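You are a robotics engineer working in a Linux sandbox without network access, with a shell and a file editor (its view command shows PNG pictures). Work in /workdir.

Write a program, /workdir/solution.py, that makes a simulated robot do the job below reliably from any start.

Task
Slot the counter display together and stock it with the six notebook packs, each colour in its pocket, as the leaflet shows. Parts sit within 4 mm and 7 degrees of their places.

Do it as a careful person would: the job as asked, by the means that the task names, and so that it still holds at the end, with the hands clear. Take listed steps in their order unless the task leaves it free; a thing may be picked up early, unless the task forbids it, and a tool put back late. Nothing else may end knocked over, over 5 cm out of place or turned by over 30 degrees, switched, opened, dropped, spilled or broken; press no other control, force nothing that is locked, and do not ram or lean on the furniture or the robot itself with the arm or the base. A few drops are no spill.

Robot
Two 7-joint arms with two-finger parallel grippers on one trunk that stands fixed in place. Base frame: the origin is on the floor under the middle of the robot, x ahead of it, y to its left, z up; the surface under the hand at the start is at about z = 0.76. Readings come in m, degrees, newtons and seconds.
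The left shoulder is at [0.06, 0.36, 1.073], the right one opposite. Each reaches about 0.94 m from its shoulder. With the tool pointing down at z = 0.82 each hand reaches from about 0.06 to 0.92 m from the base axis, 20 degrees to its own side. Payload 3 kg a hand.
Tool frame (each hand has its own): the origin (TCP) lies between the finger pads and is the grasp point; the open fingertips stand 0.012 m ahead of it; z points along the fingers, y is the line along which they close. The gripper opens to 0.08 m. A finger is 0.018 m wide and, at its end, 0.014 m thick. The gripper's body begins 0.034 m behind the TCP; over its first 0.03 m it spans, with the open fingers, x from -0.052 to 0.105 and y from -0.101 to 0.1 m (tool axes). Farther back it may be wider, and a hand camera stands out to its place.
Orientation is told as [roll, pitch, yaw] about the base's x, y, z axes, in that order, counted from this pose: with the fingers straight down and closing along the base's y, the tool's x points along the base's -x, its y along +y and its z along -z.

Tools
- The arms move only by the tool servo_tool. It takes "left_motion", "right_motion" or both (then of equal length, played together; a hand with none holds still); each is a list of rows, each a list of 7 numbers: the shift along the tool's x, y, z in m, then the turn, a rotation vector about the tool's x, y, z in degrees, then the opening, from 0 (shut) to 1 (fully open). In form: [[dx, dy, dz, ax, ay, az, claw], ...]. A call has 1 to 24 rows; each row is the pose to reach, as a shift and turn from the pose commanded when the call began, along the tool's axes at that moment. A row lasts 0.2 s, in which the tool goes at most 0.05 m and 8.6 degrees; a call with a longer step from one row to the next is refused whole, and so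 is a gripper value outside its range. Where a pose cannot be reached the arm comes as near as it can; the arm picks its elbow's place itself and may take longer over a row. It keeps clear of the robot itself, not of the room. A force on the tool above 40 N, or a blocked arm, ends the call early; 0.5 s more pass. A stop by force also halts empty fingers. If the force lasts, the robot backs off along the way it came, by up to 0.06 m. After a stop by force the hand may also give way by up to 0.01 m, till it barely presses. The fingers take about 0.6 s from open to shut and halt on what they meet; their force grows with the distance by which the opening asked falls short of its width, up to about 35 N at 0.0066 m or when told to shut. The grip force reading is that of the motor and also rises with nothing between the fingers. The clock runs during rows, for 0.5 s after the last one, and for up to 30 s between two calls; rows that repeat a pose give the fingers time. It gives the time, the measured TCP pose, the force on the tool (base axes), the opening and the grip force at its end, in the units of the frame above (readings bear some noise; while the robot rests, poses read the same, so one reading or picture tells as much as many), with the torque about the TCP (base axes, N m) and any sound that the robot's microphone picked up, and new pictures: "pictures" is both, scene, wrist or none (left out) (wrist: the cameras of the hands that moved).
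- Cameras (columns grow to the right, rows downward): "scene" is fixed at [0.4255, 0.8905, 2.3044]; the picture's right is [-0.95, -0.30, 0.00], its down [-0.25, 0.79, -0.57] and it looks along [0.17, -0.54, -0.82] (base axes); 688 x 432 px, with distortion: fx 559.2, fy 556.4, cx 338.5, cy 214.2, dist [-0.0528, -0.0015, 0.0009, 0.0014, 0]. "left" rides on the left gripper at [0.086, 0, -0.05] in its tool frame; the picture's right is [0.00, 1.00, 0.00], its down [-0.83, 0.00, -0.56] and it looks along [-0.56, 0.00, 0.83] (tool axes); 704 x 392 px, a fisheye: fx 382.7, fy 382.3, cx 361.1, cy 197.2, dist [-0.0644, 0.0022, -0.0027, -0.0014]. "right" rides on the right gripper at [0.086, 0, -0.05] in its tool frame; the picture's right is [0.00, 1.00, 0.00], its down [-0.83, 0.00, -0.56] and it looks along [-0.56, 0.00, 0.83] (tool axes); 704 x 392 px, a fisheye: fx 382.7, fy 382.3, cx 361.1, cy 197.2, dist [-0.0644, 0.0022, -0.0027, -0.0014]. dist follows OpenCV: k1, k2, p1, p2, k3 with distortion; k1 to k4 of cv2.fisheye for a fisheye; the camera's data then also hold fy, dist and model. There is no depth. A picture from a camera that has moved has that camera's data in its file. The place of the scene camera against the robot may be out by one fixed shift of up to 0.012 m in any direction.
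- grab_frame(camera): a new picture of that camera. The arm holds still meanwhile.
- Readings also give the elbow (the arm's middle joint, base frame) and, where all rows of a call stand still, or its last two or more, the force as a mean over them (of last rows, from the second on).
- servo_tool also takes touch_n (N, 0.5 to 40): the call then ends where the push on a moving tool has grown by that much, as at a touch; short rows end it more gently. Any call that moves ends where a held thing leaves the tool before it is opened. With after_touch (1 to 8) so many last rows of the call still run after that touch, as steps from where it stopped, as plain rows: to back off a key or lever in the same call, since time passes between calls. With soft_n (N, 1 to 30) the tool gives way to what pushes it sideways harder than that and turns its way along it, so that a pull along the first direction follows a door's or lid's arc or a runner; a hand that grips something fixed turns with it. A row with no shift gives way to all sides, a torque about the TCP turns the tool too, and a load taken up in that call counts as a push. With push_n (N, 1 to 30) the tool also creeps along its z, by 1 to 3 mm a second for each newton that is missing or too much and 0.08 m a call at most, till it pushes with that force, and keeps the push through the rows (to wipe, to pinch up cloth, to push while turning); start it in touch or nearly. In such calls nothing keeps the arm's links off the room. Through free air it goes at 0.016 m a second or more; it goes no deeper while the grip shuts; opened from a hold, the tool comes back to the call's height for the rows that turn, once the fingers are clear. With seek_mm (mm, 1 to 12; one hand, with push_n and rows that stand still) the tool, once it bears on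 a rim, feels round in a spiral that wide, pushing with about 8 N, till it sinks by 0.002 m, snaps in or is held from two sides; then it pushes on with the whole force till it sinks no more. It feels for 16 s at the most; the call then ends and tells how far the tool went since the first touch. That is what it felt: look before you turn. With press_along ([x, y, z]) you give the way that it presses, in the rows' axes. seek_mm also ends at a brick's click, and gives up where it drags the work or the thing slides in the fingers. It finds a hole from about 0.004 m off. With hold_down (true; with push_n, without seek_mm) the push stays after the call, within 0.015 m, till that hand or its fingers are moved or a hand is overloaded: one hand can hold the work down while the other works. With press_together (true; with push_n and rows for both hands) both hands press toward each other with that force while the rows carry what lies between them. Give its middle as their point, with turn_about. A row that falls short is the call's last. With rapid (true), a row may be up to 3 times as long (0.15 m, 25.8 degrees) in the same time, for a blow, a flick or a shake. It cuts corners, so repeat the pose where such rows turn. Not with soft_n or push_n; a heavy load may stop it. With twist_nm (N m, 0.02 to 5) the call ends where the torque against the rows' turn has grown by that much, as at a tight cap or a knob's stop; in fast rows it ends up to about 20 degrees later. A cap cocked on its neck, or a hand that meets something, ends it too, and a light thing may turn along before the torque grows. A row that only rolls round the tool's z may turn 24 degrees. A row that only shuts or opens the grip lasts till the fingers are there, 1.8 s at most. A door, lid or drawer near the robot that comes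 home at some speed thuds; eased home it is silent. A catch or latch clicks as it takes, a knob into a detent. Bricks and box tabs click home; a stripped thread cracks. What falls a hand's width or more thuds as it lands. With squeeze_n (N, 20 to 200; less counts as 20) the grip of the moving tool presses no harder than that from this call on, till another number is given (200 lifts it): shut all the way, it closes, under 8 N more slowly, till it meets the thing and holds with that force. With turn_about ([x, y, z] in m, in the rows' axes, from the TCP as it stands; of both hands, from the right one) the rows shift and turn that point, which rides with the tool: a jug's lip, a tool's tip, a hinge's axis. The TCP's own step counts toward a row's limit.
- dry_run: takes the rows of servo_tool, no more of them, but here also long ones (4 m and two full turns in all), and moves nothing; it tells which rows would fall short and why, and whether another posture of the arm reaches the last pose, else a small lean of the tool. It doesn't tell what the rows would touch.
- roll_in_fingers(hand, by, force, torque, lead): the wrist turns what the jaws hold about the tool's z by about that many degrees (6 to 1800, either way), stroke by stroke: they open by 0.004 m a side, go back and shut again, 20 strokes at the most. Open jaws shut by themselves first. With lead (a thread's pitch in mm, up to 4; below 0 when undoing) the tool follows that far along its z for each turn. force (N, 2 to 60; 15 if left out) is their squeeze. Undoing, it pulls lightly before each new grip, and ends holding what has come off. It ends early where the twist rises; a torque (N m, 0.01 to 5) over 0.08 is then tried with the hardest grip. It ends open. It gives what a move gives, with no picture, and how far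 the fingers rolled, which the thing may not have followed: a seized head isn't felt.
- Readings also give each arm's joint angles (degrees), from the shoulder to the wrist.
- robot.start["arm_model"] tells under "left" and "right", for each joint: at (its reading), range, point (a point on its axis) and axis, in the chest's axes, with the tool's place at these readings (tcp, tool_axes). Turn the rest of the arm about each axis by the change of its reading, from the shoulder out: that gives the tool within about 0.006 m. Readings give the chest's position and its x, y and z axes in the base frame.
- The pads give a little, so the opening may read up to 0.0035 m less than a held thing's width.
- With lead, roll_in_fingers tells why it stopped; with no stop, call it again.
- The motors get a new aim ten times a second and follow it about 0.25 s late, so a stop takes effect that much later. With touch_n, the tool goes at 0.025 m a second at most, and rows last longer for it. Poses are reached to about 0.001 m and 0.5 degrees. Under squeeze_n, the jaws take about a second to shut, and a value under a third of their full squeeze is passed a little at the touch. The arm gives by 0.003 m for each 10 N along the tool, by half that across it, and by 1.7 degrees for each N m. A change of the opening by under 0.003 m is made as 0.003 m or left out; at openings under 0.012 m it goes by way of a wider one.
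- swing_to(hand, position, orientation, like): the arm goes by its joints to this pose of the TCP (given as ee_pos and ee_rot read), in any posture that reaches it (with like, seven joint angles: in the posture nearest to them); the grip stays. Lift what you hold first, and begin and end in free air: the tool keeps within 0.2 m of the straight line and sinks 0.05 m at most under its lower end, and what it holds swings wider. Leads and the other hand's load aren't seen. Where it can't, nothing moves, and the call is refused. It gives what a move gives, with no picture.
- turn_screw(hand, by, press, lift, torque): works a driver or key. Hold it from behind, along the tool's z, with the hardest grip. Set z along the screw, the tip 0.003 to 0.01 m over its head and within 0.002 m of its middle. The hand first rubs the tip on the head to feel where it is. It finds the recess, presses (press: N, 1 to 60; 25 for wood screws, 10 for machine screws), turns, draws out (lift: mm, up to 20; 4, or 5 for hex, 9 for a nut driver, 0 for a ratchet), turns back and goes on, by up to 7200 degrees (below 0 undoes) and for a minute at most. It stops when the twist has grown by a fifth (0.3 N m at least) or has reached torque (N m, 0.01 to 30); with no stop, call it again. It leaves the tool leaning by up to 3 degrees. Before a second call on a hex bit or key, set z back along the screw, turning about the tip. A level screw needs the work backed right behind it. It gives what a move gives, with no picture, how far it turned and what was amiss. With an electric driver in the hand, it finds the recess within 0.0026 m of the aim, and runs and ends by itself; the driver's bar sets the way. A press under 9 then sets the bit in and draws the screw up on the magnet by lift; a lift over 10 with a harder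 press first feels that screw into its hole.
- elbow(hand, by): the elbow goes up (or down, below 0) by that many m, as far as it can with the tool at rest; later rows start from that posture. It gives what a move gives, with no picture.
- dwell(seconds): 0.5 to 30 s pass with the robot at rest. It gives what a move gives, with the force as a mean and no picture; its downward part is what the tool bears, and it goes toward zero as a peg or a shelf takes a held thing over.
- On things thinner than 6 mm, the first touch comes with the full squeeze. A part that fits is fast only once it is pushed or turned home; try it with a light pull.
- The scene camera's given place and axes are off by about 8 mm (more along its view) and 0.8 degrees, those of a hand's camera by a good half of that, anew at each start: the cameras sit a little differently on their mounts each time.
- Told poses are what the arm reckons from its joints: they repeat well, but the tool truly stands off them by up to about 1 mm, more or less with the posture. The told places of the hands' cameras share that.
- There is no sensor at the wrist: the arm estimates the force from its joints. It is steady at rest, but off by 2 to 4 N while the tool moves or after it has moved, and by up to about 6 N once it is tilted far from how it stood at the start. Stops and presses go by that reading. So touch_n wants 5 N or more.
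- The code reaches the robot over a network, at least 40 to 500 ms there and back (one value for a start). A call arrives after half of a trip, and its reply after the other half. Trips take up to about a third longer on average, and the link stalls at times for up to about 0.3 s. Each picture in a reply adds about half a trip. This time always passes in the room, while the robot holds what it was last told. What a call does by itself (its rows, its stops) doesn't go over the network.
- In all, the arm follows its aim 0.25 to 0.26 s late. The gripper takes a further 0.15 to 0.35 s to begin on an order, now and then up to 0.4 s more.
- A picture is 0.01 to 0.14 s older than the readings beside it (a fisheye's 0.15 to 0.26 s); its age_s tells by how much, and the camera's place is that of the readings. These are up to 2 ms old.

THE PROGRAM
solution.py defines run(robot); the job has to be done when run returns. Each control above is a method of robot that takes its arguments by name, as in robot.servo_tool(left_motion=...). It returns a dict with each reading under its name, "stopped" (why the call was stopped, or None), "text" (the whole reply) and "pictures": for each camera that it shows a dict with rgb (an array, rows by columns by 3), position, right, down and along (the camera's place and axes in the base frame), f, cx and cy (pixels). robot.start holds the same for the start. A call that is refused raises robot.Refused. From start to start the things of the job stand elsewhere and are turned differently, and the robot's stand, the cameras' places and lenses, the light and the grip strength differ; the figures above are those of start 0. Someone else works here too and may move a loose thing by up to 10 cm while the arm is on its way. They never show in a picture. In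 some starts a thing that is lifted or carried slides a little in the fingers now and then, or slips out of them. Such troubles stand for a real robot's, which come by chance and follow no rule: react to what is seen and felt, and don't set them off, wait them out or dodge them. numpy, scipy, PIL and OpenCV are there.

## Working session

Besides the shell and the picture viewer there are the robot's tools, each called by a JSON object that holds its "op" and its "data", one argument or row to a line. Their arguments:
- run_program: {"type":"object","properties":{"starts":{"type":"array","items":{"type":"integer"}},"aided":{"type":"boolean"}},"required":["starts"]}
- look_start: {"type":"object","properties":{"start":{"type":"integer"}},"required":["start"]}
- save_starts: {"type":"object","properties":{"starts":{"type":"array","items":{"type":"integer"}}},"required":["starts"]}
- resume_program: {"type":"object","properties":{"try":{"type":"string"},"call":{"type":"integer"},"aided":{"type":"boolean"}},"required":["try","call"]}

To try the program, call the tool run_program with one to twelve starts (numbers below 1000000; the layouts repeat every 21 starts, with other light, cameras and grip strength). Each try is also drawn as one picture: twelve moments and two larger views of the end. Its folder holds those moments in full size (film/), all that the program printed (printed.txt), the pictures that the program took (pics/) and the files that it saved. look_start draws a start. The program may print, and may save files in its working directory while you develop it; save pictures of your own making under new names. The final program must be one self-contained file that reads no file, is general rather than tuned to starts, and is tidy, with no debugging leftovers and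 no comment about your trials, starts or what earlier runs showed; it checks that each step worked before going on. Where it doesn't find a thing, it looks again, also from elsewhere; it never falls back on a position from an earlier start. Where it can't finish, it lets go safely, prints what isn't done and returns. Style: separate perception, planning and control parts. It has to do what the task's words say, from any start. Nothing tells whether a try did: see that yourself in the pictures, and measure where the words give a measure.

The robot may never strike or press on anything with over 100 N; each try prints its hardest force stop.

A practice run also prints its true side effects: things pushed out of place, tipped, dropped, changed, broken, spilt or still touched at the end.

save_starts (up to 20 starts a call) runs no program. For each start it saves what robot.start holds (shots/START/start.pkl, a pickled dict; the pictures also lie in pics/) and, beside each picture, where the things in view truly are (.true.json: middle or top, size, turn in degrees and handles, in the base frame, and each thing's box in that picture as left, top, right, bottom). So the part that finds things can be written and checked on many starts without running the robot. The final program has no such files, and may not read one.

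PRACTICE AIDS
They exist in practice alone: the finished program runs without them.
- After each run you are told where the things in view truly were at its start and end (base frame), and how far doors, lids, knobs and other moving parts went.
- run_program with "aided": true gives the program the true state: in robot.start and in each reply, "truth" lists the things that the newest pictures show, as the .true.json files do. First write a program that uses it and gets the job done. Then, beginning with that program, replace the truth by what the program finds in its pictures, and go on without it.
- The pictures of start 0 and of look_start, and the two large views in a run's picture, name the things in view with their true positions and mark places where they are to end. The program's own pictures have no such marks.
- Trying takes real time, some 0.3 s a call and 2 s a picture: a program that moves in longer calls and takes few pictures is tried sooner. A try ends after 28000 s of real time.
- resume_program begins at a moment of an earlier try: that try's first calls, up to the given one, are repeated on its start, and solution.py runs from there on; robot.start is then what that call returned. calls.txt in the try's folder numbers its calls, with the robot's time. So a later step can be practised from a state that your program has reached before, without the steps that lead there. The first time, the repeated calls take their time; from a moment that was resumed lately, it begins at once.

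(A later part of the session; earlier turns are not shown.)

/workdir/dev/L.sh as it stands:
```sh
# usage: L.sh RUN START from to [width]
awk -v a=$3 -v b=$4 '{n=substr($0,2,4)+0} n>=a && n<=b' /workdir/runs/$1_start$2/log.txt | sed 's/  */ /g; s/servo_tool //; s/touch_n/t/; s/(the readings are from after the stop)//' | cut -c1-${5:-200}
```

View /workdir/runs/030_start26/film.png

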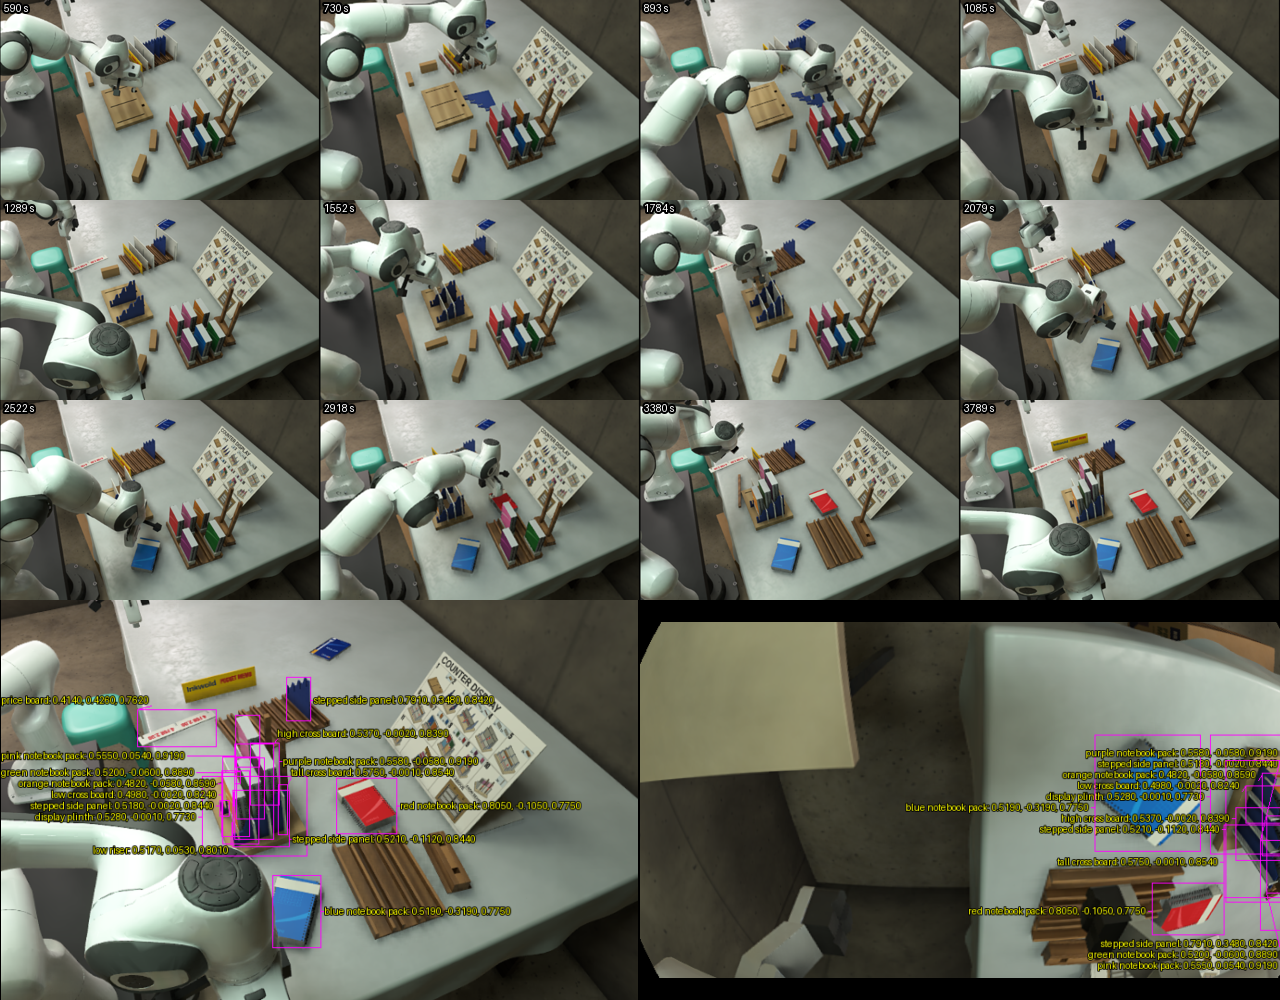

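```bash
cd /workdir && bash dev/L.sh 030 26 620 1330 210 | grep -v "confirm \(plinth\|board rack\|pack rack\)\|\] lower\|\] lift\|\] part " | head -230
```

```text
[ 620 1309.0] . {'t': 8.0} l [0.6972 0.3908 0.8398] F[-1.9, -0.3, -0.6] w0.0148
[ 622 1311.3] close_on low board left (-68.0 0.0 74.0 | 0.00 0.00 0.00) tool (697.2 390.7 840.0 | -0.53 -0.00 -80.97) True w 0.0034
[ 624 1318.7] TESTDROP low board (725.6 -12.4 830.0 | 22.71 3.24 -100.84)
[ 628 1326.6] Trouble: the left hand has lost what it held
[ 628 1326.6] RECOVER
[ 628 1326.6] SLIP/LOST low board (701.9 -11.8 885.2 | 22.90 3.20 -100.90)
[ 646 1361.7] confirm low riser True (-1.55 -2.93 -0.00 | 0.00 -0.00 0.29) sup 0.87
[ 646 1361.7] FOUND low board 4 (728.1 -10.1 762.2 | 88.31 -0.10 -100.27) rel (16.6 200.9 2.2 | 88.31 -0.10 -12.25) sup 0.91
[ 646 1361.7] ===== fit low board
[ 648 1370.8] confirm low board True (1.13 -0.21 0.22 | 1.69 0.01 -0.10) sup 0.95
[ 652 1377.8] . {'t': 8.0} l [0.6984 0.0401 0.7735] F[-1.3, -1.4, -0.1] w0.0798
[ 657 1384.0] . {'t': 6} l [0.6998 0.04 0.7719] F[0.7, -2.7, 2.1] w0.0794
[ 658 1386.1] close_on low board left (-45.2 12.0 37.5 | -90.00 0.00 0.00) tool (698.9 40.0 774.0 | -0.00 -0.00 -100.25) True w 0.0741
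[ 659 1388.3] HANDOVER from left
[ 665 1401.8] offered True moved (-0.11 3.89 0.26 | 0.09 -0.26 0.10) sup 0.89 0.78
[ 668 1409.2] . {'t': 8.0} r [ 0.7281 -0.0279 1.1413] F[0.6, 1.1, 0.0] w0.0148
[ 671 1412.7] close_on low board right (68.0 0.0 74.0 | 0.00 0.00 -180.00) tool (728.5 -27.8 1140.6 | -28.70 5.57 161.67) True w 0.0034
[ 679 1431.2] held True moved (-0.36 0.33 0.49 | 0.02 0.09 0.08) disp (0.01 -0.02 0.02 | 0.02 0.01 -0.02) rel (0.5 -30.0 145.3 | -0.00 -0.02 0.08) sup 0.79 0.83
[ 681 1437.0] . {'t': 8} r [ 0.5006 -0.0696 0.9382] F[0.2, 0.3, -0.6] w0.0034
[ 683 1437.0] held True moved (-0.04 0.15 -0.23 | 0.01 -0.04 0.01) disp (0.01 -0.01 0.03 | 0.05 0.02 -0.02) rel (0.6 -29.0 104.3 | 0.06 -0.07 0.13) sup 0.84 0.93
[ 688 1448.0] . {'t': 8} r [ 0.5003 -0.0685 0.8871] F[-0.7, 0.4, -1.1] w0.0034
[ 689 1452.0] . {'t': 8} STOP row 16 (right hand): touch r [ 0.5002 -0.069 0.8602] F[-0.4, 0.4, -0.4] w0.0034
[ 689 1452.0] inserted, height 0.4 drop 0.0
[ 694 1456.9] ===== fit high board
[ 699 1472.2] . {'t': 8.0} l [0.7367 0.3973 0.8438] F[-1.6, 0.4, 0.1] w0.0152
[ 703 1477.0] close_on high board left (-68.0 0.0 77.0 | 0.00 0.00 0.00) tool (736.8 397.3 843.0 | -0.26 -0.00 -80.72) True w 0.0042
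[ 706 1488.0] unwind right [107.8, 35.1, -144.1, 148.1, 22.3, 63.5, -51.7] -> [13.2, -38.7, -42.5, 147.4, -27.6, 65.9, -10.3] 4.3s
[ 710 1496.2] held True moved (-0.63 -0.03 0.43 | 0.07 -0.03 0.14) disp (-0.08 -0.05 0.06 | -0.06 0.09 -0.02) rel (-1.4 7.1 175.5 | 0.13 -0.12 -0.08) sup 0.76 0.95
[ 712 1501.9] . {'t': 8} l [0.5344 0.0672 0.9717] F[-1.6, -1.6, 0.1] w0.0042
[ 714 1501.9] held True moved (-0.42 -0.23 0.03 | 0.03 0.23 0.16) disp (-0.06 -0.05 0.05 | -0.06 0.06 -0.02) rel (-0.5 8.3 135.0 | 0.10 0.24 -0.02) sup 0.83 0.86
[ 719 1513.0] . {'t': 8} l [0.5346 0.0668 0.9148] F[-1.5, -0.9, -0.5] w0.0042
[ 720 1518.2] . {'t': 8} l [0.5349 0.0666 0.8635] F[-0.5, -1.0, -0.1] w0.0042
[ 721 1520.0] . {'t': 8} STOP row 4 (left hand): touch l [0.5348 0.0665 0.8635] F[-0.5, -0.7, -0.2] w0.0042
[ 721 1520.0] inserted, height 1.1 drop 0.0
[ 726 1525.7] ===== fit tall board
[ 726 1525.7] slide board rack (0.00 -75.00 0.00 | 0.00 0.00 0.00)
[ 731 1539.4] . {'t': 8.0} l [0.5156 0.2611 0.7928] F[-1.4, -2.1, 1.2] w0.0407
[ 733 1542.1] close_on tall riser left (0.0 0.0 32.0 | 0.00 0.00 0.00) tool (515.4 261.2 792.0 | 0.00 0.00 0.23) True w 0.0296
[ 734 1544.3] put_down tall riser (465.0 261.4 760.0 | 0.00 0.00 90.00)
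[ 736 1552.5] . {'t': 8.0} l [0.465 0.2618 0.7923] F[-1.4, -1.4, 5.3] w0.0296
[ 745 1573.1] . {'t': 8.0} l [0.6688 0.3175 0.8131] F[-1.0, -1.5, -0.1] w0.0148
[ 747 1575.8] close_on header left (0.0 0.0 47.0 | 0.00 0.00 0.00) tool (668.7 317.2 813.0 | -0.22 -0.00 -80.62) True w 0.0042
[ 759 1603.1] . {'t': 8.0} l [0.8261 0.3803 0.8728] F[-1.5, -0.4, -0.5] w0.0144
[ 761 1605.6] close_on tall board left (-35.0 0.0 107.0 | 0.00 0.00 0.00) tool (826.6 380.2 873.0 | -0.55 -0.00 -80.12) True w 0.0042
[ 766 1613.3] held True moved (1.23 0.60 0.78 | 0.14 -0.55 0.18) disp (0.16 -0.25 -0.29 | -0.13 0.04 0.01) rel (0.1 46.8 205.5 | 0.37 -0.49 0.38) sup 0.70 0.85
[ 768 1619.1] . {'t': 8} l [0.5739 0.0356 1.0307] F[-1.4, -0.7, -2.3] w0.0042
[ 770 1619.1] held True moved (-0.35 0.57 0.25 | 0.08 0.25 0.25) disp (0.08 -0.20 -0.19 | -0.12 0.07 -0.01) rel (0.0 46.0 164.8 | -0.20 0.03 -0.02) sup 0.73 0.84
[ 775 1630.1] . {'t': 8} l [0.5737 0.036 0.9744] F[-0.8, -0.8, 0.1] w0.0042
[ 776 1635.3] . {'t': 8} l [0.5739 0.0355 0.916 ] F[-2.1, -0.2, -2.1] w0.0042
[ 777 1638.8] . {'t': 8} STOP row 13 (left hand): touch l [0.5741 0.0353 0.8931] F[-2.1, 0.1, -0.3] w0.0042
[ 777 1638.8] inserted, height 1.2 drop 0.0
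[ 782 1644.1] ===== fit low riser
[ 785 1652.9] confirm low riser True (0.73 1.22 -0.00 | -0.00 -0.00 0.28) sup 0.85
[ 788 1659.7] . {'t': 8.0} r [ 0.4153 -0.2124 0.7889] F[0.5, 0.8, -0.3] w0.041
[ 790 1662.4] close_on low riser right (0.0 0.0 29.0 | 0.00 0.00 -180.00) tool (415.7 -212.4 789.0 | 0.00 0.00 -179.72) True w 0.0293
[ 796 1683.4] TESTDROP low riser (751.0 -81.5 830.0 | 13.48 -8.76 90.83)
[ 800 1692.3] Trouble: the right hand has lost what it held
[ 800 1692.3] RECOVER
[ 800 1692.3] SLIP/LOST low riser (765.1 -90.2 887.6 | 13.50 -8.80 90.80)
[ 818 1725.8] unwind right [102.4, 37.4, -139.4, 147.4, 26.0, 65.3, -55.1] -> [13.7, -39.1, -43.1, 147.4, -28.2, 66.0, -10.0] 4.4s
[ 820 1730.1] confirm post stand True (0.36 -1.39 0.00 | -0.00 -0.00 -0.02) sup 0.74
[ 820 1730.1] FOUND low riser 4 (752.9 -80.5 760.0 | -2.58 -0.27 86.67) rel (86.1 223.4 -0.0 | -2.58 -0.27 174.82) sup 0.76
[ 820 1730.1] ===== fit low riser
[ 823 1744.8] confirm low riser True (0.90 0.98 0.04 | 2.58 0.27 -0.03) sup 0.76
[ 826 1751.7] . {'t': 8.0} r [ 0.7522 -0.0801 0.7895] F[-0.8, 1.1, 0.7] w0.0407
[ 830 1756.5] close_on low riser right (0.0 0.0 29.0 | 0.00 0.00 0.00) tool (752.0 -79.6 789.0 | 0.00 0.00 86.63) True w 0.0293
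[ 835 1765.2] held True moved (-0.43 0.26 -0.02 | -0.01 -0.79 0.04) disp (0.12 -0.20 -0.22 | -0.13 -0.11 -0.07) rel (-52.7 -13.6 177.7 | -0.24 -0.99 179.91) sup 0.47 0.58
[ 837 1771.0] . {'t': 8} r [0.5149 0.0556 0.9257] F[-0.7, 1.2, 1.1] w0.0293
[ 839 1771.0] held True moved (1.04 0.18 -0.91 | -0.01 -1.20 0.05) disp (0.06 -0.16 -0.15 | -0.12 -0.08 -0.04) rel (-56.1 -11.5 136.0 | 0.17 -1.26 179.85) sup 0.60 0.40
[ 844 1779.7] . {'t': 8.0} r [0.5147 0.0548 0.9153] F[-0.6, 1.5, 2.0] w0.0293
[ 846 1783.6] . {'t': 8} r [0.516 0.0546 0.9061] F[-0.4, 0.3, 1.0] w0.0293
[ 846 1783.6] inserted, height 90.4 drop 90.0
[ 847 1785.3] . {'squeeze_n': 200} heard: thud r [0.5166 0.0555 0.9062] F[-0.9, 0.6, 1.1] w0.0331
[ 852 1789.8] ===== fit low riser
[ 855 1796.2] confirm low riser True (1.88 1.40 -0.00 | 0.00 0.00 0.22) sup 0.78
[ 858 1802.9] . {'t': 8.0} r [ 0.5625 -0.2858 0.7888] F[0.0, 0.4, 0.7] w0.041
[ 860 1805.6] close_on low riser right (-30.0 0.0 29.0 | 0.00 0.00 0.00) tool (562.7 -285.9 789.0 | -0.00 0.00 64.13) True w 0.0293
[ 865 1812.7] held True moved (0.91 0.25 0.06 | -0.02 -2.54 0.06) disp (-0.04 -0.08 -0.24 | -0.11 -0.04 -0.03) rel (55.1 -13.2 176.2 | -0.13 -2.58 179.95) sup 0.73 0.49
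[ 867 1818.6] . {'t': 8} r [ 0.5187 -0.0851 0.9259] F[-0.9, -0.5, 2.2] w0.0293
[ 869 1818.6] held True moved (-2.80 -0.34 0.62 | -0.01 4.11 0.01) disp (-0.01 -0.04 -0.06 | -0.05 -0.02 -0.01) rel (58.1 -11.4 136.3 | -0.06 3.96 179.80) sup 0.46 0.72
[ 875 1824.6] held True moved (-0.06 -0.29 -0.37 | -0.02 -0.11 0.00) disp (-0.01 -0.04 -0.04 | -0.04 -0.00 -0.01) rel (55.0 -12.6 135.2 | 0.14 -0.34 179.91) sup 0.40 0.59
[ 880 1833.6] . {'t': 8.0} r [ 0.5182 -0.0832 0.9124] F[-0.7, 0.9, 1.1] w0.0293
[ 882 1836.9] . {'t': 8} r [ 0.52 -0.0833 0.9054] F[1.9, 0.7, 0.8] w0.0293
[ 882 1836.9] inserted, height 91.3 drop 91.0
[ 883 1838.6] . {'squeeze_n': 200} heard: thud r [ 0.5199 -0.0832 0.9055] F[2.0, 1.1, 0.7] w0.0334
[ 888 1843.2] ===== fit tall riser
[ 894 1859.4] . {'t': 8.0} l [0.4654 0.2618 0.7919] F[-1.8, -1.1, 0.0] w0.041
[ 897 1863.3] close_on tall riser left (0.0 0.0 32.0 | 0.00 0.00 0.00) tool (464.8 262.2 792.0 | -0.00 0.00 90.20) True w 0.0296
[ 901 1877.1] TESTDROP tall riser (731.8 5.0 830.0 | 22.90 -4.70 -170.07)
[ 905 1886.4] Trouble: the left hand has lost what it held
[ 905 1886.4] RECOVER
[ 905 1886.4] SLIP/LOST tall riser (732.7 28.7 884.9 | 23.10 -4.80 -170.20)
[ 923 1917.6] FOUND tall riser 4 (732.3 14.4 759.7 | 0.89 0.38 -176.72) rel (-10.8 204.9 -0.3 | 0.89 0.38 -88.49) sup 0.85
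[ 923 1917.6] ===== fit tall riser
[ 927 1934.8] confirm tall riser True (1.41 -0.03 0.26 | -0.89 -0.38 0.09) sup 0.87
[ 930 1942.8] . {'t': 8.0} l [0.7302 0.0142 0.7913] F[-2.3, -1.4, 0.1] w0.041
[ 934 1947.9] close_on tall riser left (0.0 0.0 32.0 | 0.00 0.00 0.00) tool (730.8 14.3 792.0 | -0.00 -0.00 -176.64) True w 0.0296
[ 940 1960.8] held True moved (-0.78 0.14 -0.31 | 0.02 0.34 -0.04) disp (0.01 -0.07 -0.06 | -0.06 0.02 0.02) rel (-53.0 25.2 204.4 | 0.18 0.41 0.02) sup 0.48 0.36
[ 942 1966.5] . {'t': 8} l [0.5527 0.0544 0.9573] F[-1.3, -2.0, -1.5] w0.0296
[ 944 1966.5] held True moved (-0.43 0.33 1.47 | -0.02 -0.63 -0.02) disp (0.05 -0.07 -0.10 | -0.05 -0.01 0.01) rel (-54.8 26.5 166.6 | -0.07 -0.69 0.04) sup 0.48 0.56
[ 949 1975.4] . {'t': 8.0} l [0.5519 0.0547 0.9446] F[-1.2, -2.4, 0.6] w0.0296
[ 951 1979.2] . {'t': 8} l [0.5539 0.0551 0.9355] F[-1.4, -1.9, 0.3] w0.0296
[ 951 1979.2] inserted, height 118.8 drop 119.0
[ 952 1980.9] . {'squeeze_n': 200} heard: thud l [0.554 0.055 0.9357] F[-1.7, -1.6, 0.5] w0.0334
[ 957 1985.8] ===== fit tall riser
[ 959 1991.2] confirm tall riser True (3.41 0.99 -0.00 | 0.00 -0.00 -0.32) sup 0.88
[ 962 1999.2] . {'t': 8.0} r [ 0.4713 -0.373 0.7917] F[0.6, 0.2, 0.0] w0.041
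[ 966 2004.2] close_on tall riser right (0.0 0.0 32.0 | 0.00 0.00 0.00) tool (470.9 -373.7 792.0 | -0.00 0.00 51.69) True w 0.0296
[ 972 2019.5] held True moved (0.22 0.13 3.61 | -0.08 0.45 0.07) disp (0.05 -0.12 -0.26 | -0.10 -0.07 -0.04) rel (54.1 25.5 208.2 | -0.39 0.58 179.96) sup 0.49 0.56
[ 974 2025.7] . {'t': 8} r [ 0.5559 -0.0538 0.9528] F[0.7, -0.5, 0.1] w0.0296
[ 976 2025.7] held True moved (-0.35 0.24 0.03 | -0.05 0.47 0.04) disp (0.01 -0.12 -0.24 | -0.09 -0.06 -0.03) rel (54.9 25.9 164.7 | -0.04 0.36 179.84) sup 0.36 0.55
[ 981 2034.7] . {'t': 8.0} r [ 0.556 -0.0541 0.9424] F[0.7, 1.2, 0.1] w0.0296
[ 983 2038.0] . {'t': 8} r [ 0.5575 -0.0536 0.9347] F[-0.1, 1.9, 0.8] w0.0296
[ 983 2038.0] inserted, height 120.6 drop 121.0
[ 984 2039.7] . {'squeeze_n': 200} heard: thud r [ 0.5576 -0.0538 0.9348] F[-0.1, 1.9, 0.8] w0.0334
[ 989 2044.8] ===== fit blue pack
[ 994 2059.1] . {'t': 8.0} r [ 0.7431 -0.3872 0.888 ] F[0.4, -0.1, 1.2] w0.0346
[ 997 2063.0] close_on blue pack right (0.0 0.0 123.0 | 0.00 0.00 -180.00) tool (742.4 -387.7 889.0 | -0.07 -0.00 87.71) True w 0.0296
[ 999 2069.4] TESTDROP blue pack (561.3 -244.3 830.0 | 25.20 -2.63 -53.57)
[1003 2078.8] Trouble: the right hand has lost what it held
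[1003 2078.8] RECOVER
[1003 2078.8] SLIP/LOST blue pack (539.6 -259.4 884.5 | 25.00 -2.80 -53.50)
[1020 2107.9] FOUND blue pack 4 (560.4 -257.0 772.9 | 90.31 -0.97 -35.07) rel (258.8 24.7 12.9 | 90.31 -0.97 52.79) sup 0.76
[1020 2107.9] ===== fit blue pack
[1023 2124.3] confirm pack True (0.93 2.08 -0.26 | -0.31 0.44 -0.97) sup 0.60
[1026 2130.9] . {'t': 8.0} STOP row 10 (right hand): touch r [ 0.5063 -0.2392 0.8023] F[1.1, 0.2, 0.2] w0.0448
[1027 2132.2] close_on blue pack right (-55.0 7.0 17.0 | -90.00 0.00 0.00) tool (506.4 -240.1 782.0 | -0.00 0.00 -34.63) False w 0.0448
[1034 2147.6] . {'t': 8.0} STOP row 10 (right hand): touch r [ 0.5062 -0.2386 0.802 ] F[-0.2, -1.1, 0.7] w0.0448
[1035 2149.2] close_on blue pack right (-55.0 7.0 17.0 | 90.00 0.00 180.00) tool (506.3 -239.3 782.0 | 0.00 -0.00 145.32) False w 0.0448
[1042 2164.7] . {'t': 8.0} STOP row 10 (right hand): touch r [ 0.5067 -0.2396 0.8026] F[-1.0, 0.3, 0.7] w0.0448
[1043 2166.6] close_on blue pack right (-55.0 7.0 17.0 | -90.00 0.00 0.00) tool (506.5 -239.9 782.0 | -0.00 0.00 -34.56) False w 0.0448
[1050 2182.2] . {'t': 8.0} STOP row 9 (right hand): touch r [ 0.5057 -0.2388 0.8021] F[-0.8, 3.0, 1.5] w0.0452
[1051 2183.1] . {} STOP row 1 (right hand): the force on the tool passed its limit a r [ 0.5059 -0.2388 0.8023] F[0.2, 1.4, 1.3] w0.0448
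[1051 2183.1] Trouble: the right hand was stopped in row 1 (right hand): the force on the tool passed its limit at 40 N ; the commanded pose is now the measured one
[1051 2183.1] TRAVEL FAIL right (505.7 -238.8 802.1 | 0.00 -0.10 145.20) -> (505.9 -239.5 847.0 | 0.00 0.00 145.45) at (505.9 -238.8 802.3 | 0.00 -0.10 145.20) q [-7.6, 19.4, 19.5, 143.3, -19.2, 19.5, -116.2] -
[1051 2183.1] RECOVER
[1055 2188.4] ===== fit blue pack
[1063 2211.2] . {'t': 8.0} STOP row 10 (right hand): touch r [ 0.506 -0.2395 0.8017] F[-0.1, 0.9, 1.3] w0.0448
[1064 2212.8] close_on blue pack right (-55.0 7.0 17.0 | -90.00 0.00 0.00) tool (506.6 -239.8 782.0 | -0.00 0.00 -34.57) False w 0.0448
[1071 2227.8] . {'t': 8.0} STOP row 9 (right hand): touch r [ 0.5067 -0.2394 0.8021] F[0.1, 0.6, 0.7] w0.0448
[1072 2229.2] close_on blue pack right (-55.0 7.0 17.0 | 90.00 0.00 180.00) tool (506.6 -239.8 782.0 | 0.00 -0.00 145.36) False w 0.0448
[1079 2244.8] . {'t': 8.0} STOP row 10 (right hand): touch r [ 0.5058 -0.2405 0.8018] F[1.1, 1.1, -0.1] w0.0448
[1080 2246.4] close_on blue pack right (-55.0 7.0 17.0 | -90.00 0.00 0.00) tool (506.2 -240.0 782.0 | -0.00 0.00 -34.45) False w 0.0448
[1087 2261.6] . {'t': 8.0} STOP row 9 (right hand): touch r [ 0.5065 -0.2392 0.8019] F[-1.2, 2.2, 6.0] w0.0448
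[1088 2263.2] close_on blue pack right (-55.0 7.0 17.0 | 90.00 0.00 180.00) tool (506.0 -240.1 782.0 | 0.00 0.00 145.45) False w 0.0448
[1095 2278.8] . {'t': 8.0} STOP row 10 (right hand): touch r [ 0.5062 -0.2401 0.8015] F[-0.9, 0.6, 1.9] w0.0448
[1096 2280.4] close_on blue pack right (-55.0 7.0 17.0 | -90.00 0.00 0.00) tool (506.7 -240.1 782.0 | -0.00 0.00 -34.60) False w 0.0448
[1103 2295.6] . {'t': 8.0} STOP row 9 (right hand): touch r [ 0.5063 -0.2401 0.8019] F[0.0, 1.5, 1.9] w0.0448
[1104 2297.2] close_on blue pack right (-55.0 7.0 17.0 | 90.00 0.00 180.00) tool (506.2 -239.6 782.0 | 0.00 0.00 145.50) False w 0.0448
[1104 2297.2] Trouble: the blue pack could not be gripped
[1104 2297.2] RECOVER
[1106 2299.9] ===== fit blue pack
[1109 2312.8] unwind right [-148.8, 52.9, 124.1, 145.5, -42.7, 75.8, 2.4] -> [13.4, -38.9, -42.7, 147.5, -28.0, 65.8, -10.0] 6.5s
[1115 2327.9] . {'t': 8.0} STOP row 10 (right hand): touch r [ 0.5072 -0.2394 0.8016] F[0.5, 1.0, 1.4] w0.0448
[1116 2329.5] close_on blue pack right (-55.0 7.0 17.0 | -90.00 0.00 0.00) tool (507.0 -239.8 782.0 | -0.00 0.00 -34.64) False w 0.0448
[1123 2344.7] . {'t': 8.0} STOP row 11 (right hand): touch r [ 0.5056 -0.2394 0.8018] F[0.5, 0.8, 0.5] w0.0448
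[1124 2346.2] close_on blue pack right (-55.0 7.0 17.0 | 90.00 0.00 180.00) tool (506.1 -239.6 782.0 | 0.00 -0.00 145.41) False w 0.0448
[1131 2361.7] . {'t': 8.0} STOP row 8 (right hand): touch r [ 0.5068 -0.2401 0.8018] F[-0.4, 1.4, 0.5] w0.0448
[1132 2363.2] close_on blue pack right (-55.0 7.0 17.0 | -90.00 0.00 0.00) tool (506.8 -240.1 782.0 | -0.00 0.00 -34.61) False w 0.0448
[1139 2378.5] . {'t': 8.0} STOP row 10 (right hand): touch r [ 0.5062 -0.239 0.8018] F[1.0, 0.2, 0.1] w0.0448
[1140 2380.1] close_on blue pack right (-55.0 7.0 17.0 | 90.00 0.00 180.00) tool (506.1 -239.5 782.0 | 0.00 0.00 145.47) False w 0.0448
[1147 2395.9] . {'t': 8.0} STOP row 10 (right hand): the force on the tool passed its limit r [ 0.5069 -0.2403 0.8019] F[0.5, 1.8, 1.0] w0.0448
[1148 2397.4] close_on blue pack right (-55.0 7.0 17.0 | -90.00 0.00 0.00) tool (506.8 -240.1 782.0 | -0.00 0.00 -34.53) False w 0.0448
[1152 2406.7] confirm pack True (-0.99 -0.00 0.16 | 0.00 0.07 0.00) sup 0.88
[1155 2412.8] . {'t': 8.0} STOP row 9 (right hand): touch r [ 0.5063 -0.239 0.8018] F[-4.6, 0.5, 12.5] w0.0448
[1156 2414.4] close_on blue pack right (-55.0 7.0 17.0 | 90.00 0.00 180.00) tool (505.9 -239.7 782.0 | 0.00 0.00 145.54) False w 0.0448
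[1156 2414.4] Trouble: the blue pack could not be gripped
[1156 2414.4] RECOVER
[1158 2417.2] ===== fit blue pack
[1165 2435.0] . {'t': 8.0} STOP row 10 (right hand): touch r [ 0.5064 -0.2403 0.802 ] F[-1.2, 0.9, 2.3] w0.0448
[1166 2436.7] close_on blue pack right (-55.0 7.0 17.0 | -90.00 0.00 0.00) tool (506.4 -239.8 782.0 | -0.00 0.00 -34.70) False w 0.0448
[1173 2452.2] . {'t': 8.0} STOP row 9 (right hand): touch r [ 0.5065 -0.2393 0.8018] F[-0.3, 0.2, -0.4] w0.0448
[1174 2453.8] close_on blue pack right (-55.0 7.0 17.0 | 90.00 0.00 180.00) tool (505.9 -239.7 782.0 | 0.00 0.00 145.58) False w 0.0448
[1178 2462.8] confirm pack True (1.26 -0.00 -0.22 | -0.00 -0.14 -0.00) sup 0.68
[1181 2469.5] . {'t': 8.0} STOP row 10 (right hand): touch r [ 0.5068 -0.2396 0.8018] F[0.8, 1.2, -0.8] w0.0448
[1182 2471.1] close_on blue pack right (-55.0 7.0 17.0 | -90.00 0.00 0.00) tool (507.1 -240.1 782.0 | -0.00 0.00 -34.56) False w 0.0448
[1186 2480.4] confirm pack True (-1.04 -0.00 0.11 | 0.00 0.10 0.00) sup 0.88
[1189 2486.1] . {'t': 8.0} STOP row 7 (right hand): touch r [ 0.506 -0.2394 0.802 ] F[0.5, 0.9, -0.4] w0.0448
[1190 2487.7] close_on blue pack right (-55.0 7.0 17.0 | 90.00 0.00 180.00) tool (506.1 -239.7 782.0 | 0.00 0.00 145.54) False w 0.0448
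[1197 2503.4] . {'t': 8.0} STOP row 9 (right hand): touch r [ 0.5072 -0.2397 0.8018] F[-0.5, 0.9, 1.4] w0.0448
[1198 2505.0] close_on blue pack right (-55.0 7.0 17.0 | -90.00 0.00 0.00) tool (506.7 -239.9 782.0 | -0.00 0.00 -34.54) False w 0.0448
[1205 2520.2] . {'t': 8.0} STOP row 9 (right hand): touch r [ 0.5053 -0.2397 0.8021] F[-0.3, 0.4, 0.7] w0.0448
[1206 2521.5] close_on blue pack right (-55.0 7.0 17.0 | 90.00 0.00 180.00) tool (506.0 -239.6 782.0 | 0.00 0.00 145.55) False w 0.0448
[1206 2521.5] Trouble: the blue pack could not be gripped
[1206 2521.5] GAVE UP on blue pack the blue pack could not be gripped
[1213 2536.2] unwind right [-80.0, -38.7, 42.7, 147.1, 27.6, 66.0, -56.1] -> [13.6, -39.0, -42.9, 147.5, -28.0, 65.9, -10.1] 3.6s
[1213 2536.2] ===== fit orange pack
[1219 2549.6] . {'t': 8.0} r [ 0.8078 -0.26 0.9067] F[0.6, 0.4, 1.3] w0.0353
[1221 2552.2] close_on orange pack right (0.0 0.0 141.5 | 0.00 15.00 -180.00) tool (807.7 -259.8 907.5 | -0.12 15.00 87.66) True w 0.0296
[1226 2562.0] held True moved (-1.23 0.23 1.46 | 0.04 0.34 0.11) disp (0.05 0.10 -0.14 | 0.00 -0.05 -0.07) rel (54.0 -51.3 147.4 | 0.04 0.29 0.03) sup 0.73 0.65
[1228 2568.2] . {'t': 8} r [ 0.48 -0.0567 1.006 ] F[-0.4, -0.9, -1.1] w0.0296
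[1230 2568.2] held True moved (0.48 0.56 -0.32 | 0.11 -0.10 0.11) disp (0.03 0.06 -0.16 | -0.04 -0.05 -0.07) rel (55.2 -49.0 105.7 | 0.15 0.18 -0.01) sup 0.69 0.66
[1233 2574.9] . {'t': 8.0} r [ 0.4797 -0.0573 0.9954] F[0.1, -0.8, -0.9] w0.0296
[1235 2581.2] . {'t': 8} r [ 0.4816 -0.0565 0.9388] F[-0.6, -1.2, -1.8] w0.0296
[1236 2583.8] . {'t': 8} STOP row 9 (right hand): touch r [ 0.4819 -0.0571 0.9273] F[0.6, -0.4, -3.2] w0.0296
[1236 2583.8] inserted, height 1.0 drop 0.0
[1241 2588.7] ===== fit red pack
[1246 2600.9] . {'t': 8.0} r [ 0.6876 -0.2536 0.8983] F[0.4, -0.2, 0.5] w0.0346
[1249 2604.6] close_on red pack right (0.0 0.0 132.0 | 0.00 0.00 -180.00) tool (688.0 -254.3 898.0 | 0.12 -0.00 87.85) True w 0.0296
[1251 2611.9] TESTDROP red pack (787.2 -22.9 830.0 | 14.96 -10.12 -12.66)
[1255 2621.4] Trouble: the right hand has lost what it held
[1255 2621.4] RECOVER
[1255 2621.4] SLIP/LOST red pack (773.8 -35.7 887.0 | 15.00 -10.20 -12.70)
[1274 2653.4] FOUND red pack 4 (798.1 -30.5 775.1 | 90.51 0.68 4.13) rel (37.9 270.3 15.1 | 90.51 0.68 92.28) sup 0.71
[1274 2653.4] ===== fit red pack
[1277 2671.2] confirm pack True (0.87 -0.12 -1.07 | -0.51 0.27 0.68) sup 0.55
[1280 2677.9] . {'t': 8.0} STOP row 11 (right hand): touch r [ 0.7453 -0.05 0.8016] F[-0.5, -0.7, 1.2] w0.0448
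[1281 2679.5] close_on red pack right (-55.0 7.0 17.0 | -90.00 0.00 0.00) tool (745.3 -50.6 782.0 | -0.00 0.00 4.40) False w 0.0448
[1285 2688.8] confirm pack False (0.00 0.00 0.00 | 0.00 0.00 0.00) sup 0.23
[1285 2688.8] SLIP/LOST red pack (798.8 -29.4 775.0 | 90.00 0.00 4.40)
[1300 2723.6] FOUND red pack 4 (798.8 -30.0 774.0 | 89.95 1.10 3.73) rel (37.1 271.1 14.0 | 89.95 1.10 91.85) sup 0.69
[1302 2734.2] confirm pack True (0.24 1.01 -0.88 | 0.04 0.75 1.10) sup 0.59
[1305 2741.0] . {'t': 8.0} STOP row 11 (right hand): touch r [ 0.7453 -0.0502 0.8018] F[0.8, -0.1, 2.1] w0.0448
[1306 2742.6] close_on red pack right (-55.0 7.0 17.0 | -90.00 0.00 0.00) tool (745.5 -50.3 782.0 | -0.00 0.00 4.48) False w 0.0448
[1313 2758.8] . {'t': 8.0} STOP row 11 (right hand): touch r [ 0.7464 -0.051 0.8018] F[1.3, 0.6, -0.7] w0.0448
[1314 2760.4] close_on red pack right (-55.0 7.0 17.0 | 90.00 0.00 180.00) tool (745.7 -50.8 782.0 | 0.00 -0.00 -175.60) False w 0.0448
[1318 2769.7] confirm pack False (0.00 0.00 0.00 | 0.00 0.00 0.00) sup 0.39
[1318 2769.7] SLIP/LOST red pack (799.3 -29.6 775.0 | 90.00 0.00 4.40)
```

```bash
cd /workdir && bash dev/L.sh 030 26 1500 1900 230 | grep -v "confirm \(plinth\|board rack\|pack rack\)\|\] lift" | head -130
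```

```text
[1501 3179.4] . {'t': 8.0} r [ 0.8009 -0.4244 0.8886] F[0.5, -0.1, 1.1] w0.035
[1506 3185.4] close_on green pack right (34.0 0.0 123.0 | 0.00 0.00 -180.00) tool (800.7 -423.7 889.0 | -0.10 -0.00 87.63) True w 0.0296
[1511 3195.4] held True moved (0.49 0.33 1.47 | 0.08 0.12 0.02) disp (-0.05 0.05 -0.13 | 0.01 0.03 -0.05) rel (58.2 -13.1 177.0 | 0.18 -0.01 -0.21) sup 0.54 0.66
[1513 3201.7] . {'t': 8} r [ 0.5191 -0.0891 1.0173] F[0.9, 1.6, -2.4] w0.0296
[1515 3201.7] held True moved (-0.21 -0.25 -0.29 | 0.01 -0.24 0.06) disp (-0.04 -0.10 -0.13 | -0.07 0.01 -0.02) rel (55.6 -12.0 135.5 | 0.18 -0.33 0.34) sup 0.60 0.73
[1520 3210.7] . {'t': 8.0} r [ 0.5194 -0.0898 1.0065] F[0.9, 1.0, -1.9] w0.0296
[1520 3210.7] lower 11.0 left -0.2
[1522 3217.1] . {'t': 8} r [ 0.5213 -0.0897 0.952 ] F[0.4, 0.4, -2.1] w0.0296
[1523 3218.6] . {'t': 8} r [ 0.522 -0.089 0.9475] F[0.3, 0.3, -2.5] w0.0296
[1523 3218.6] lower 59.4 left -0.1
[1523 3218.6] inserted, height 9.9 drop 10.0
[1529 3225.0] part green pack True (1.47 0.43 0.21 | 0.17 0.28 -0.08) sup 0.69
[1529 3225.0] ===== fit pink pack
[1531 3229.4] part pink pack True (-0.49 0.19 -0.00 | 0.08 0.00 -0.21) sup 0.71
[1534 3237.3] . {'t': 8.0} r [ 0.748 -0.2572 0.8887] F[1.9, 1.4, 0.6] w0.0346
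[1536 3239.8] close_on pink pack right (0.0 0.0 123.0 | 0.00 0.00 -180.00) tool (748.0 -257.1 889.0 | -0.08 -0.00 87.69) True w 0.0296
[1542 3253.2] held True moved (-1.16 -0.48 0.47 | -0.11 0.34 0.07) disp (-0.40 -0.12 -1.07 | -0.04 0.04 -0.01) rel (-56.4 25.9 206.1 | 0.02 0.10 -0.02) sup 0.73 0.62
[1544 3259.2] . {'t': 8} r [0.5528 0.0562 1.046 ] F[1.0, 1.4, -1.9] w0.0296
[1546 3259.2] held True moved (0.22 -0.46 0.13 | -0.07 -0.18 0.08) disp (-0.25 -0.06 -0.59 | -0.05 0.05 0.08) rel (-55.5 26.4 164.2 | 0.08 -0.09 -0.06) sup 0.70 0.59
[1550 3267.1] . {'t': 8.0} r [0.5526 0.0559 1.0365] F[0.3, -0.1, -2.1] w0.0296
[1550 3267.1] lower 11.0 left 0.7
[1552 3273.4] . {'t': 8} r [0.5539 0.0558 0.9778] F[0.0, 2.0, -1.8] w0.0296
[1553 3275.8] . {'t': 8} r [0.5543 0.0557 0.9685] F[-0.6, 0.3, 4.9] w0.0296
[1553 3275.8] lower 72.1 left 4.2
[1553 3275.8] inserted, height 0.7 drop 0.0
[1558 3281.3] part pink pack True (0.82 0.84 0.37 | 0.26 -0.38 0.04) sup 0.73
[1558 3281.3] ===== fit purple pack
[1560 3286.9] part purple pack True (0.39 -0.05 0.00 | -0.02 0.00 0.07) sup 0.76
[1563 3295.1] . {'t': 8.0} r [ 0.6826 -0.3841 0.8891] F[0.3, 1.3, 0.1] w0.035
[1565 3297.6] close_on purple pack right (0.0 0.0 123.0 | 0.00 0.00 -180.00) tool (682.6 -383.9 889.0 | 0.02 -0.00 87.80) True w 0.0296
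[1570 3305.1] held True moved (-0.37 0.28 0.56 | 0.13 0.16 0.05) disp (-0.16 -0.08 -0.73 | -0.09 0.03 -0.04) rel (53.9 26.9 205.3 | 0.12 0.24 -0.05) sup 0.79 0.57
[1572 3311.4] . {'t': 8} r [ 0.5558 -0.0541 1.0459] F[0.2, 0.5, -4.4] w0.0296
[1574 3311.4] held True moved (-0.51 0.35 0.33 | 0.15 0.20 0.11) disp (-0.15 -0.10 -0.08 | -0.07 0.05 -0.04) rel (54.3 26.1 163.9 | 0.13 0.31 -0.02) sup 0.80 0.60
[1579 3320.5] . {'t': 8.0} r [ 0.5564 -0.054 1.0362] F[1.8, 1.8, -3.3] w0.0296
[1579 3320.5] lower 11.0 left 0.6
[1581 3326.8] . {'t': 8} r [ 0.5583 -0.0543 0.9811] F[0.1, 1.5, -3.1] w0.0296
[1582 3328.4] . {'t': 8} r [ 0.5577 -0.0542 0.9766] F[0.5, 1.9, -2.6] w0.0296
[1582 3328.4] lower 59.2 left -0.4
[1582 3328.4] inserted, height 8.6 drop 9.0
[1588 3335.6] part purple pack True (1.35 0.74 0.43 | 0.29 0.04 -0.63) sup 0.70
[1588 3335.6] ===== fit post
[1591 3341.7] confirm post stand True (1.74 1.85 0.00 | -0.00 -0.00 -0.15) sup 0.84
[1591 3341.7] part post True (2.85 -0.23 0.00 | 0.04 -0.00 0.04) sup 0.70
[1594 3349.9] . {'t': 8.0} r [ 0.8849 -0.3768 0.9909] F[1.1, 1.3, 0.3] w0.0255
[1599 3355.9] close_on post right (7.0 0.0 227.5 | 0.00 18.00 0.00) tool (884.8 -376.1 991.5 | -0.09 18.00 171.56) True w 0.0133
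[1603 3372.3] TESTDROP post (461.2 326.7 830.0 | 26.70 19.88 -55.47)
[1604 3374.9] . {} heard: thud r [0.4208 0.2066 1.0177] F[1.5, 4.5, -0.2] w0.0802
[1607 3380.2] Trouble: the right hand has lost what it held
[1607 3380.2] RECOVER
[1607 3380.2] SLIP/LOST post (460.2 283.5 870.0 | 26.58 19.90 -55.50)
[1625 3414.4] confirm price board True (0.10 2.39 -0.82 | 1.77 -0.28 1.13) sup 0.89
[1625 3414.4] FOUND post 4 (397.0 37.9 767.6 | -88.52 87.56 -10.63) rel (-42.1 -130.8 7.6 | -88.52 87.56 77.48) sup 0.94
[1625 3414.4] ===== fit post
[1628 3431.4] confirm post True (0.59 -0.49 -4.20 | -0.02 0.06 2.44) sup 0.92
[1631 3438.4] . {'t': 8.0} l [0.4326 0.2041 0.7737] F[-1.9, -1.3, 0.9] w0.0251
[1634 3441.9] close_on post left (-7.0 0.0 174.0 | 180.00 90.00 0.00) tool (433.1 203.9 774.0 | -0.00 -0.00 -102.09) True w 0.0129
[1635 3444.1] HANDOVER from left
[1642 3463.7] offered True moved (-2.40 -0.27 4.21 | 0.17 1.03 0.16) sup 0.39 0.78
[1645 3471.7] . {'t': 8.0} r [0.4483 0.1025 1.0474] F[1.0, 4.3, 0.8] w0.0255
[1648 3475.5] close_on post right (0.0 0.0 243.5 | 0.00 30.00 0.00) tool (449.0 102.4 1047.4 | 0.65 69.03 -89.58) True w 0.0137
[1657 3495.9] held True moved (-2.06 0.18 0.24 | 0.01 0.07 0.00) disp (0.06 -0.14 0.03 | -0.08 -0.07 0.05) rel (-59.0 74.2 75.4 | -8.18 -7.44 -89.42) sup 0.71 0.80
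[1659 3501.9] . {'t': 8} r [0.6321 0.0277 1.0341] F[1.7, 1.8, 0.3] w0.0137
[1661 3501.9] held True moved (0.11 0.59 0.15 | 0.08 -0.28 -0.00) disp (0.07 -0.13 0.28 | -0.11 -0.08 0.07) rel (-57.7 70.8 35.3 | -7.90 -8.31 -89.31) sup 0.73 0.84
[1666 3511.3] . {'t': 6} STOP row 11 (right hand): touch r [0.633 0.0278 1.0263] F[2.0, 1.0, 1.5] w0.0137
[1666 3511.3] lower 12.2 left 5.5
[1668 3515.2] . {'t': 6} r [0.6394 0.0217 1.0225] F[1.6, 2.9, 1.4] w0.0137
[1668 3515.2] lower 3.6 left 0.2
[1670 3521.9] . {'t': 8.0} STOP row 15 (right hand): touch r [0.6001 0.0575 1.0131] F[2.2, 1.4, 1.7] w0.0137
[1670 3521.9] lower 16.7 left 4.4
[1670 3521.9] inserted, height 0.9 drop 0.0
[1675 3526.8] part post True (-0.07 0.02 -0.05 | 0.22 0.07 0.11) sup 0.76
[1675 3526.8] ===== fit post
[1681 3546.6] part post True (3.03 0.02 -0.00 | -0.04 -0.00 0.02) sup 0.76
[1684 3555.4] . {'t': 8.0} r [ 0.8963 -0.2974 0.9918] F[0.0, 1.3, -1.3] w0.0255
[1689 3561.4] close_on post right (7.0 0.0 227.5 | 0.00 18.00 0.00) tool (896.5 -296.9 991.5 | -0.06 18.00 171.41) True w 0.0133
[1694 3571.2] held True moved (-4.52 -1.04 0.45 | -0.24 0.43 0.00) disp (0.00 -0.16 -0.23 | -0.03 -0.05 0.01) rel (51.5 76.1 75.2 | -8.24 -7.67 -89.37) sup 0.82 0.79
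[1696 3577.5] . {'t': 8} r [ 0.6245 -0.081 1.019 ] F[1.0, 1.8, -0.6] w0.0133
[1698 3577.5] held True moved (0.15 -0.90 0.06 | -0.30 -0.20 -0.01) disp (-0.05 -0.13 -0.18 | -0.01 -0.04 -0.01) rel (52.1 71.8 35.1 | -8.12 -8.19 -89.40) sup 0.83 0.73
[1703 3587.0] . {'t': 6} STOP row 12 (right hand): touch r [ 0.6251 -0.0805 1.0101] F[2.3, 1.9, -0.4] w0.0133
[1703 3587.0] lower 13.1 left 4.2
[1705 3591.0] . {'t': 6} r [ 0.6315 -0.0871 1.0055] F[0.8, 2.8, -1.1] w0.0133
[1705 3591.0] lower 4.0 left -0.6
[1707 3597.4] . {'t': 8.0} STOP row 13 (right hand): touch r [ 0.5938 -0.0525 0.9952] F[0.9, 1.0, 0.7] w0.0133
[1707 3597.4] lower 15.0 left 4.1
[1707 3597.4] inserted, height 0.6 drop 0.0
[1712 3602.7] part post True (-0.44 -0.06 0.01 | 0.09 0.45 0.12) sup 0.79
[1712 3602.7] ===== fit header
[1718 3621.9] part header True (-0.00 -0.30 -0.00 | -0.23 -0.00 0.03) sup 0.93
[1721 3630.5] . {'t': 8.0} l [0.5946 0.3071 0.8128] F[-2.6, -2.8, 0.5] w0.0148
[1723 3633.0] close_on header left (0.0 0.0 47.0 | 0.00 0.00 0.00) tool (594.4 306.6 813.0 | -0.11 -0.00 -80.05) True w 0.0042
[1727 3645.7] Trouble: the left hand fell short of its goal
[1727 3645.7] TRAVEL FAIL left (594.3 306.8 848.0 | -0.08 -0.05 -79.99) -> (786.1 84.7 875.0 | -16.48 -2.05 145.91) at (761.3 110.5 1032.0 | -14.70 1.90 159.50) q [118.8, -47.8, -112.7, 125.2, -60.4, 51.7, -35.4] -> [163.7, -74.2,
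[1727 3645.7] RECOVER
[1731 3651.4] unwind right [37.3, -60.7, -58.5, 144.7, -48.9, 82.2, 7.7] -> [8.4, -36.4, -38.6, 147.7, -24.1, 64.4, -13.1] 1.7s
[1731 3651.4] ===== fit header
[1736 3661.8] held True moved (0.72 -0.05 0.76 | -0.05 0.82 0.06) disp (0.42 -0.46 -0.69 | -0.08 0.04 0.07) rel (-1.4 73.6 309.4 | -0.07 0.78 0.21) sup 0.91 0.66
[1738 3668.1] . {'t': 8} l [0.6039 0.0017 1.0739] F[-1.6, -3.6, 0.6] w0.0042
[1740 3668.1] held True moved (-0.36 0.22 1.87 | 0.03 1.29 0.05) disp (-0.14 -0.26 -0.17 | -0.07 0.07 -0.01) rel (-0.7 75.2 269.8 | 0.30 1.44 0.20) sup 0.87 0.67
[1740 3668.1] part post True (0.12 -0.05 -0.01 | -2.02 -1.22 0.03) sup 0.50
[1740 3668.1] part post True (-0.11 -0.05 -0.03 | 0.04 0.08 -0.11) sup 0.64
[1740 3668.1] posts (-55.0 74.4 7.9 | -1.80 -1.15 -89.84) (54.9 75.1 8.0 | 0.13 0.53 -89.98)
[1745 3673.4] held True moved (0.29 0.48 -1.36 | 0.29 -0.69 0.16) disp (0.37 -0.66 -0.56 | -0.12 0.02 0.04) rel (-0.0 76.8 268.3 | 0.21 -0.39 -3.96) sup 0.87 0.71
[1745 3673.4] part post True (-0.11 -0.05 -0.01 | 1.45 -1.48 -0.22) sup 0.60
[1745 3673.4] part post True (0.47 -0.07 -0.01 | 0.17 -0.13 -0.33) sup 0.72
[1745 3673.4] posts (-55.1 74.6 7.9 | -0.33 -2.63 -90.03) (54.8 74.6 8.0 | 0.29 0.40 -90.32)
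[1751 3679.9] held True moved (-0.03 0.43 0.11 | 0.25 -0.52 0.14) disp (0.49 -0.58 -0.60 | -0.08 0.01 0.05) rel (0.1 79.2 267.1 | -0.37 -0.80 -7.12) sup 0.90 0.71
[1751 3679.9] part post True (0.01 -0.05 -0.03 | 1.32 -1.32 -0.10) sup 0.60
[1751 3679.9] part post True (-0.12 -0.02 -0.02 | -0.02 0.05 -0.21) sup 0.68
[1751 3679.9] posts (-55.1 74.5 7.9 | 0.99 -3.95 -90.14) (54.8 74.7 7.9 | 0.27 0.45 -90.53)
[1756 3691.4] . {'t': 8} STOP row 20 (left hand): touch l [0.6125 0.0024 1.0461] F[-3.0, -1.9, 1.1] w0.0042
[1756 3691.4] lower 33.1 left 6.2
[1758 3691.4] part post True (0.14 -0.09 0.02 | 0.52 -0.06 -0.07) sup 0.46
[1758 3691.4] part post False (0.00 0.00 0.00 | 0.00 0.00 0.00) sup 0.18
[1758 3691.4] posts (-55.2 74.4 7.9 | 1.52 -4.00 -90.21) (54.8 74.7 7.9 | 0.27 0.45 -90.53)
[1760 3695.8] Trouble: a post leans
[1760 3695.8] RECOVER
[1760 3695.8] ===== fit header
[1760 3695.8] TRUEUP (-55.2 74.4 7.9 | 1.52 -4.00 -90.21)
[1764 3710.3] . {'t': 8.0} r [0.6014 0.0553 1.0122] F[0.7, 0.0, 0.7] w0.0429
[1765 3711.3] . {'t': 8.0} r [0.6018 0.0552 1.0107] F[0.6, 0.3, 0.6] w0.0429
[1774 3725.1] part post True (0.08 -0.07 0.03 | -0.33 0.89 0.61) sup 0.46
[1774 3725.1] trued (-55.1 74.4 8.0 | -0.32 0.89 -89.40)
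[1779 3740.2] held True moved (13.74 -0.34 5.07 | -0.05 -16.75 0.04) disp (0.10 -0.28 -0.29 | -0.08 0.12 -0.03) rel (11.2 73.2 313.6 | -0.08 -16.67 0.24) sup 0.35 0.64
[1781 3745.3] Trouble: the left hand fell short of its goal
[1781 3745.3] TRAVEL FAIL left (602.5 3.4 1114.0 | -0.21 -0.84 -88.07) -> (604.4 2.9 1113.8 | -0.04 15.97 -88.24) at (603.4 5.5 1113.0 | 0.30 10.10 -87.90) q [155.3, -57.1, -87.5, 86.4, -56.9, 93.5, -24.3] -> [163.6, -53.5, -93.5,
[1781 3745.3] RECOVER
[1783 3750.7] unwind right [9.3, -36.7, -39.3, 147.7, -24.6, 64.4, -13.1] -> [9.2, -36.7, -39.2, 147.8, -24.7, 64.4, -13.0] 1.0s
[1783 3750.7] ===== fit header
[1785 3752.7] Trouble: the left hand fell short of its goal
[1785 3752.7] TRAVEL FAIL left (603.4 5.5 1113.0 | 0.30 10.10 -87.90) -> (604.4 2.9 1111.3 | -0.04 15.97 -88.24) at (603.4 5.5 1113.0 | 0.30 10.10 -87.90) q [163.6, -53.5, -93.5, 79.1, -58.1, 102.6, -25.8] -> [163.6, -53.5, -93.5,
```

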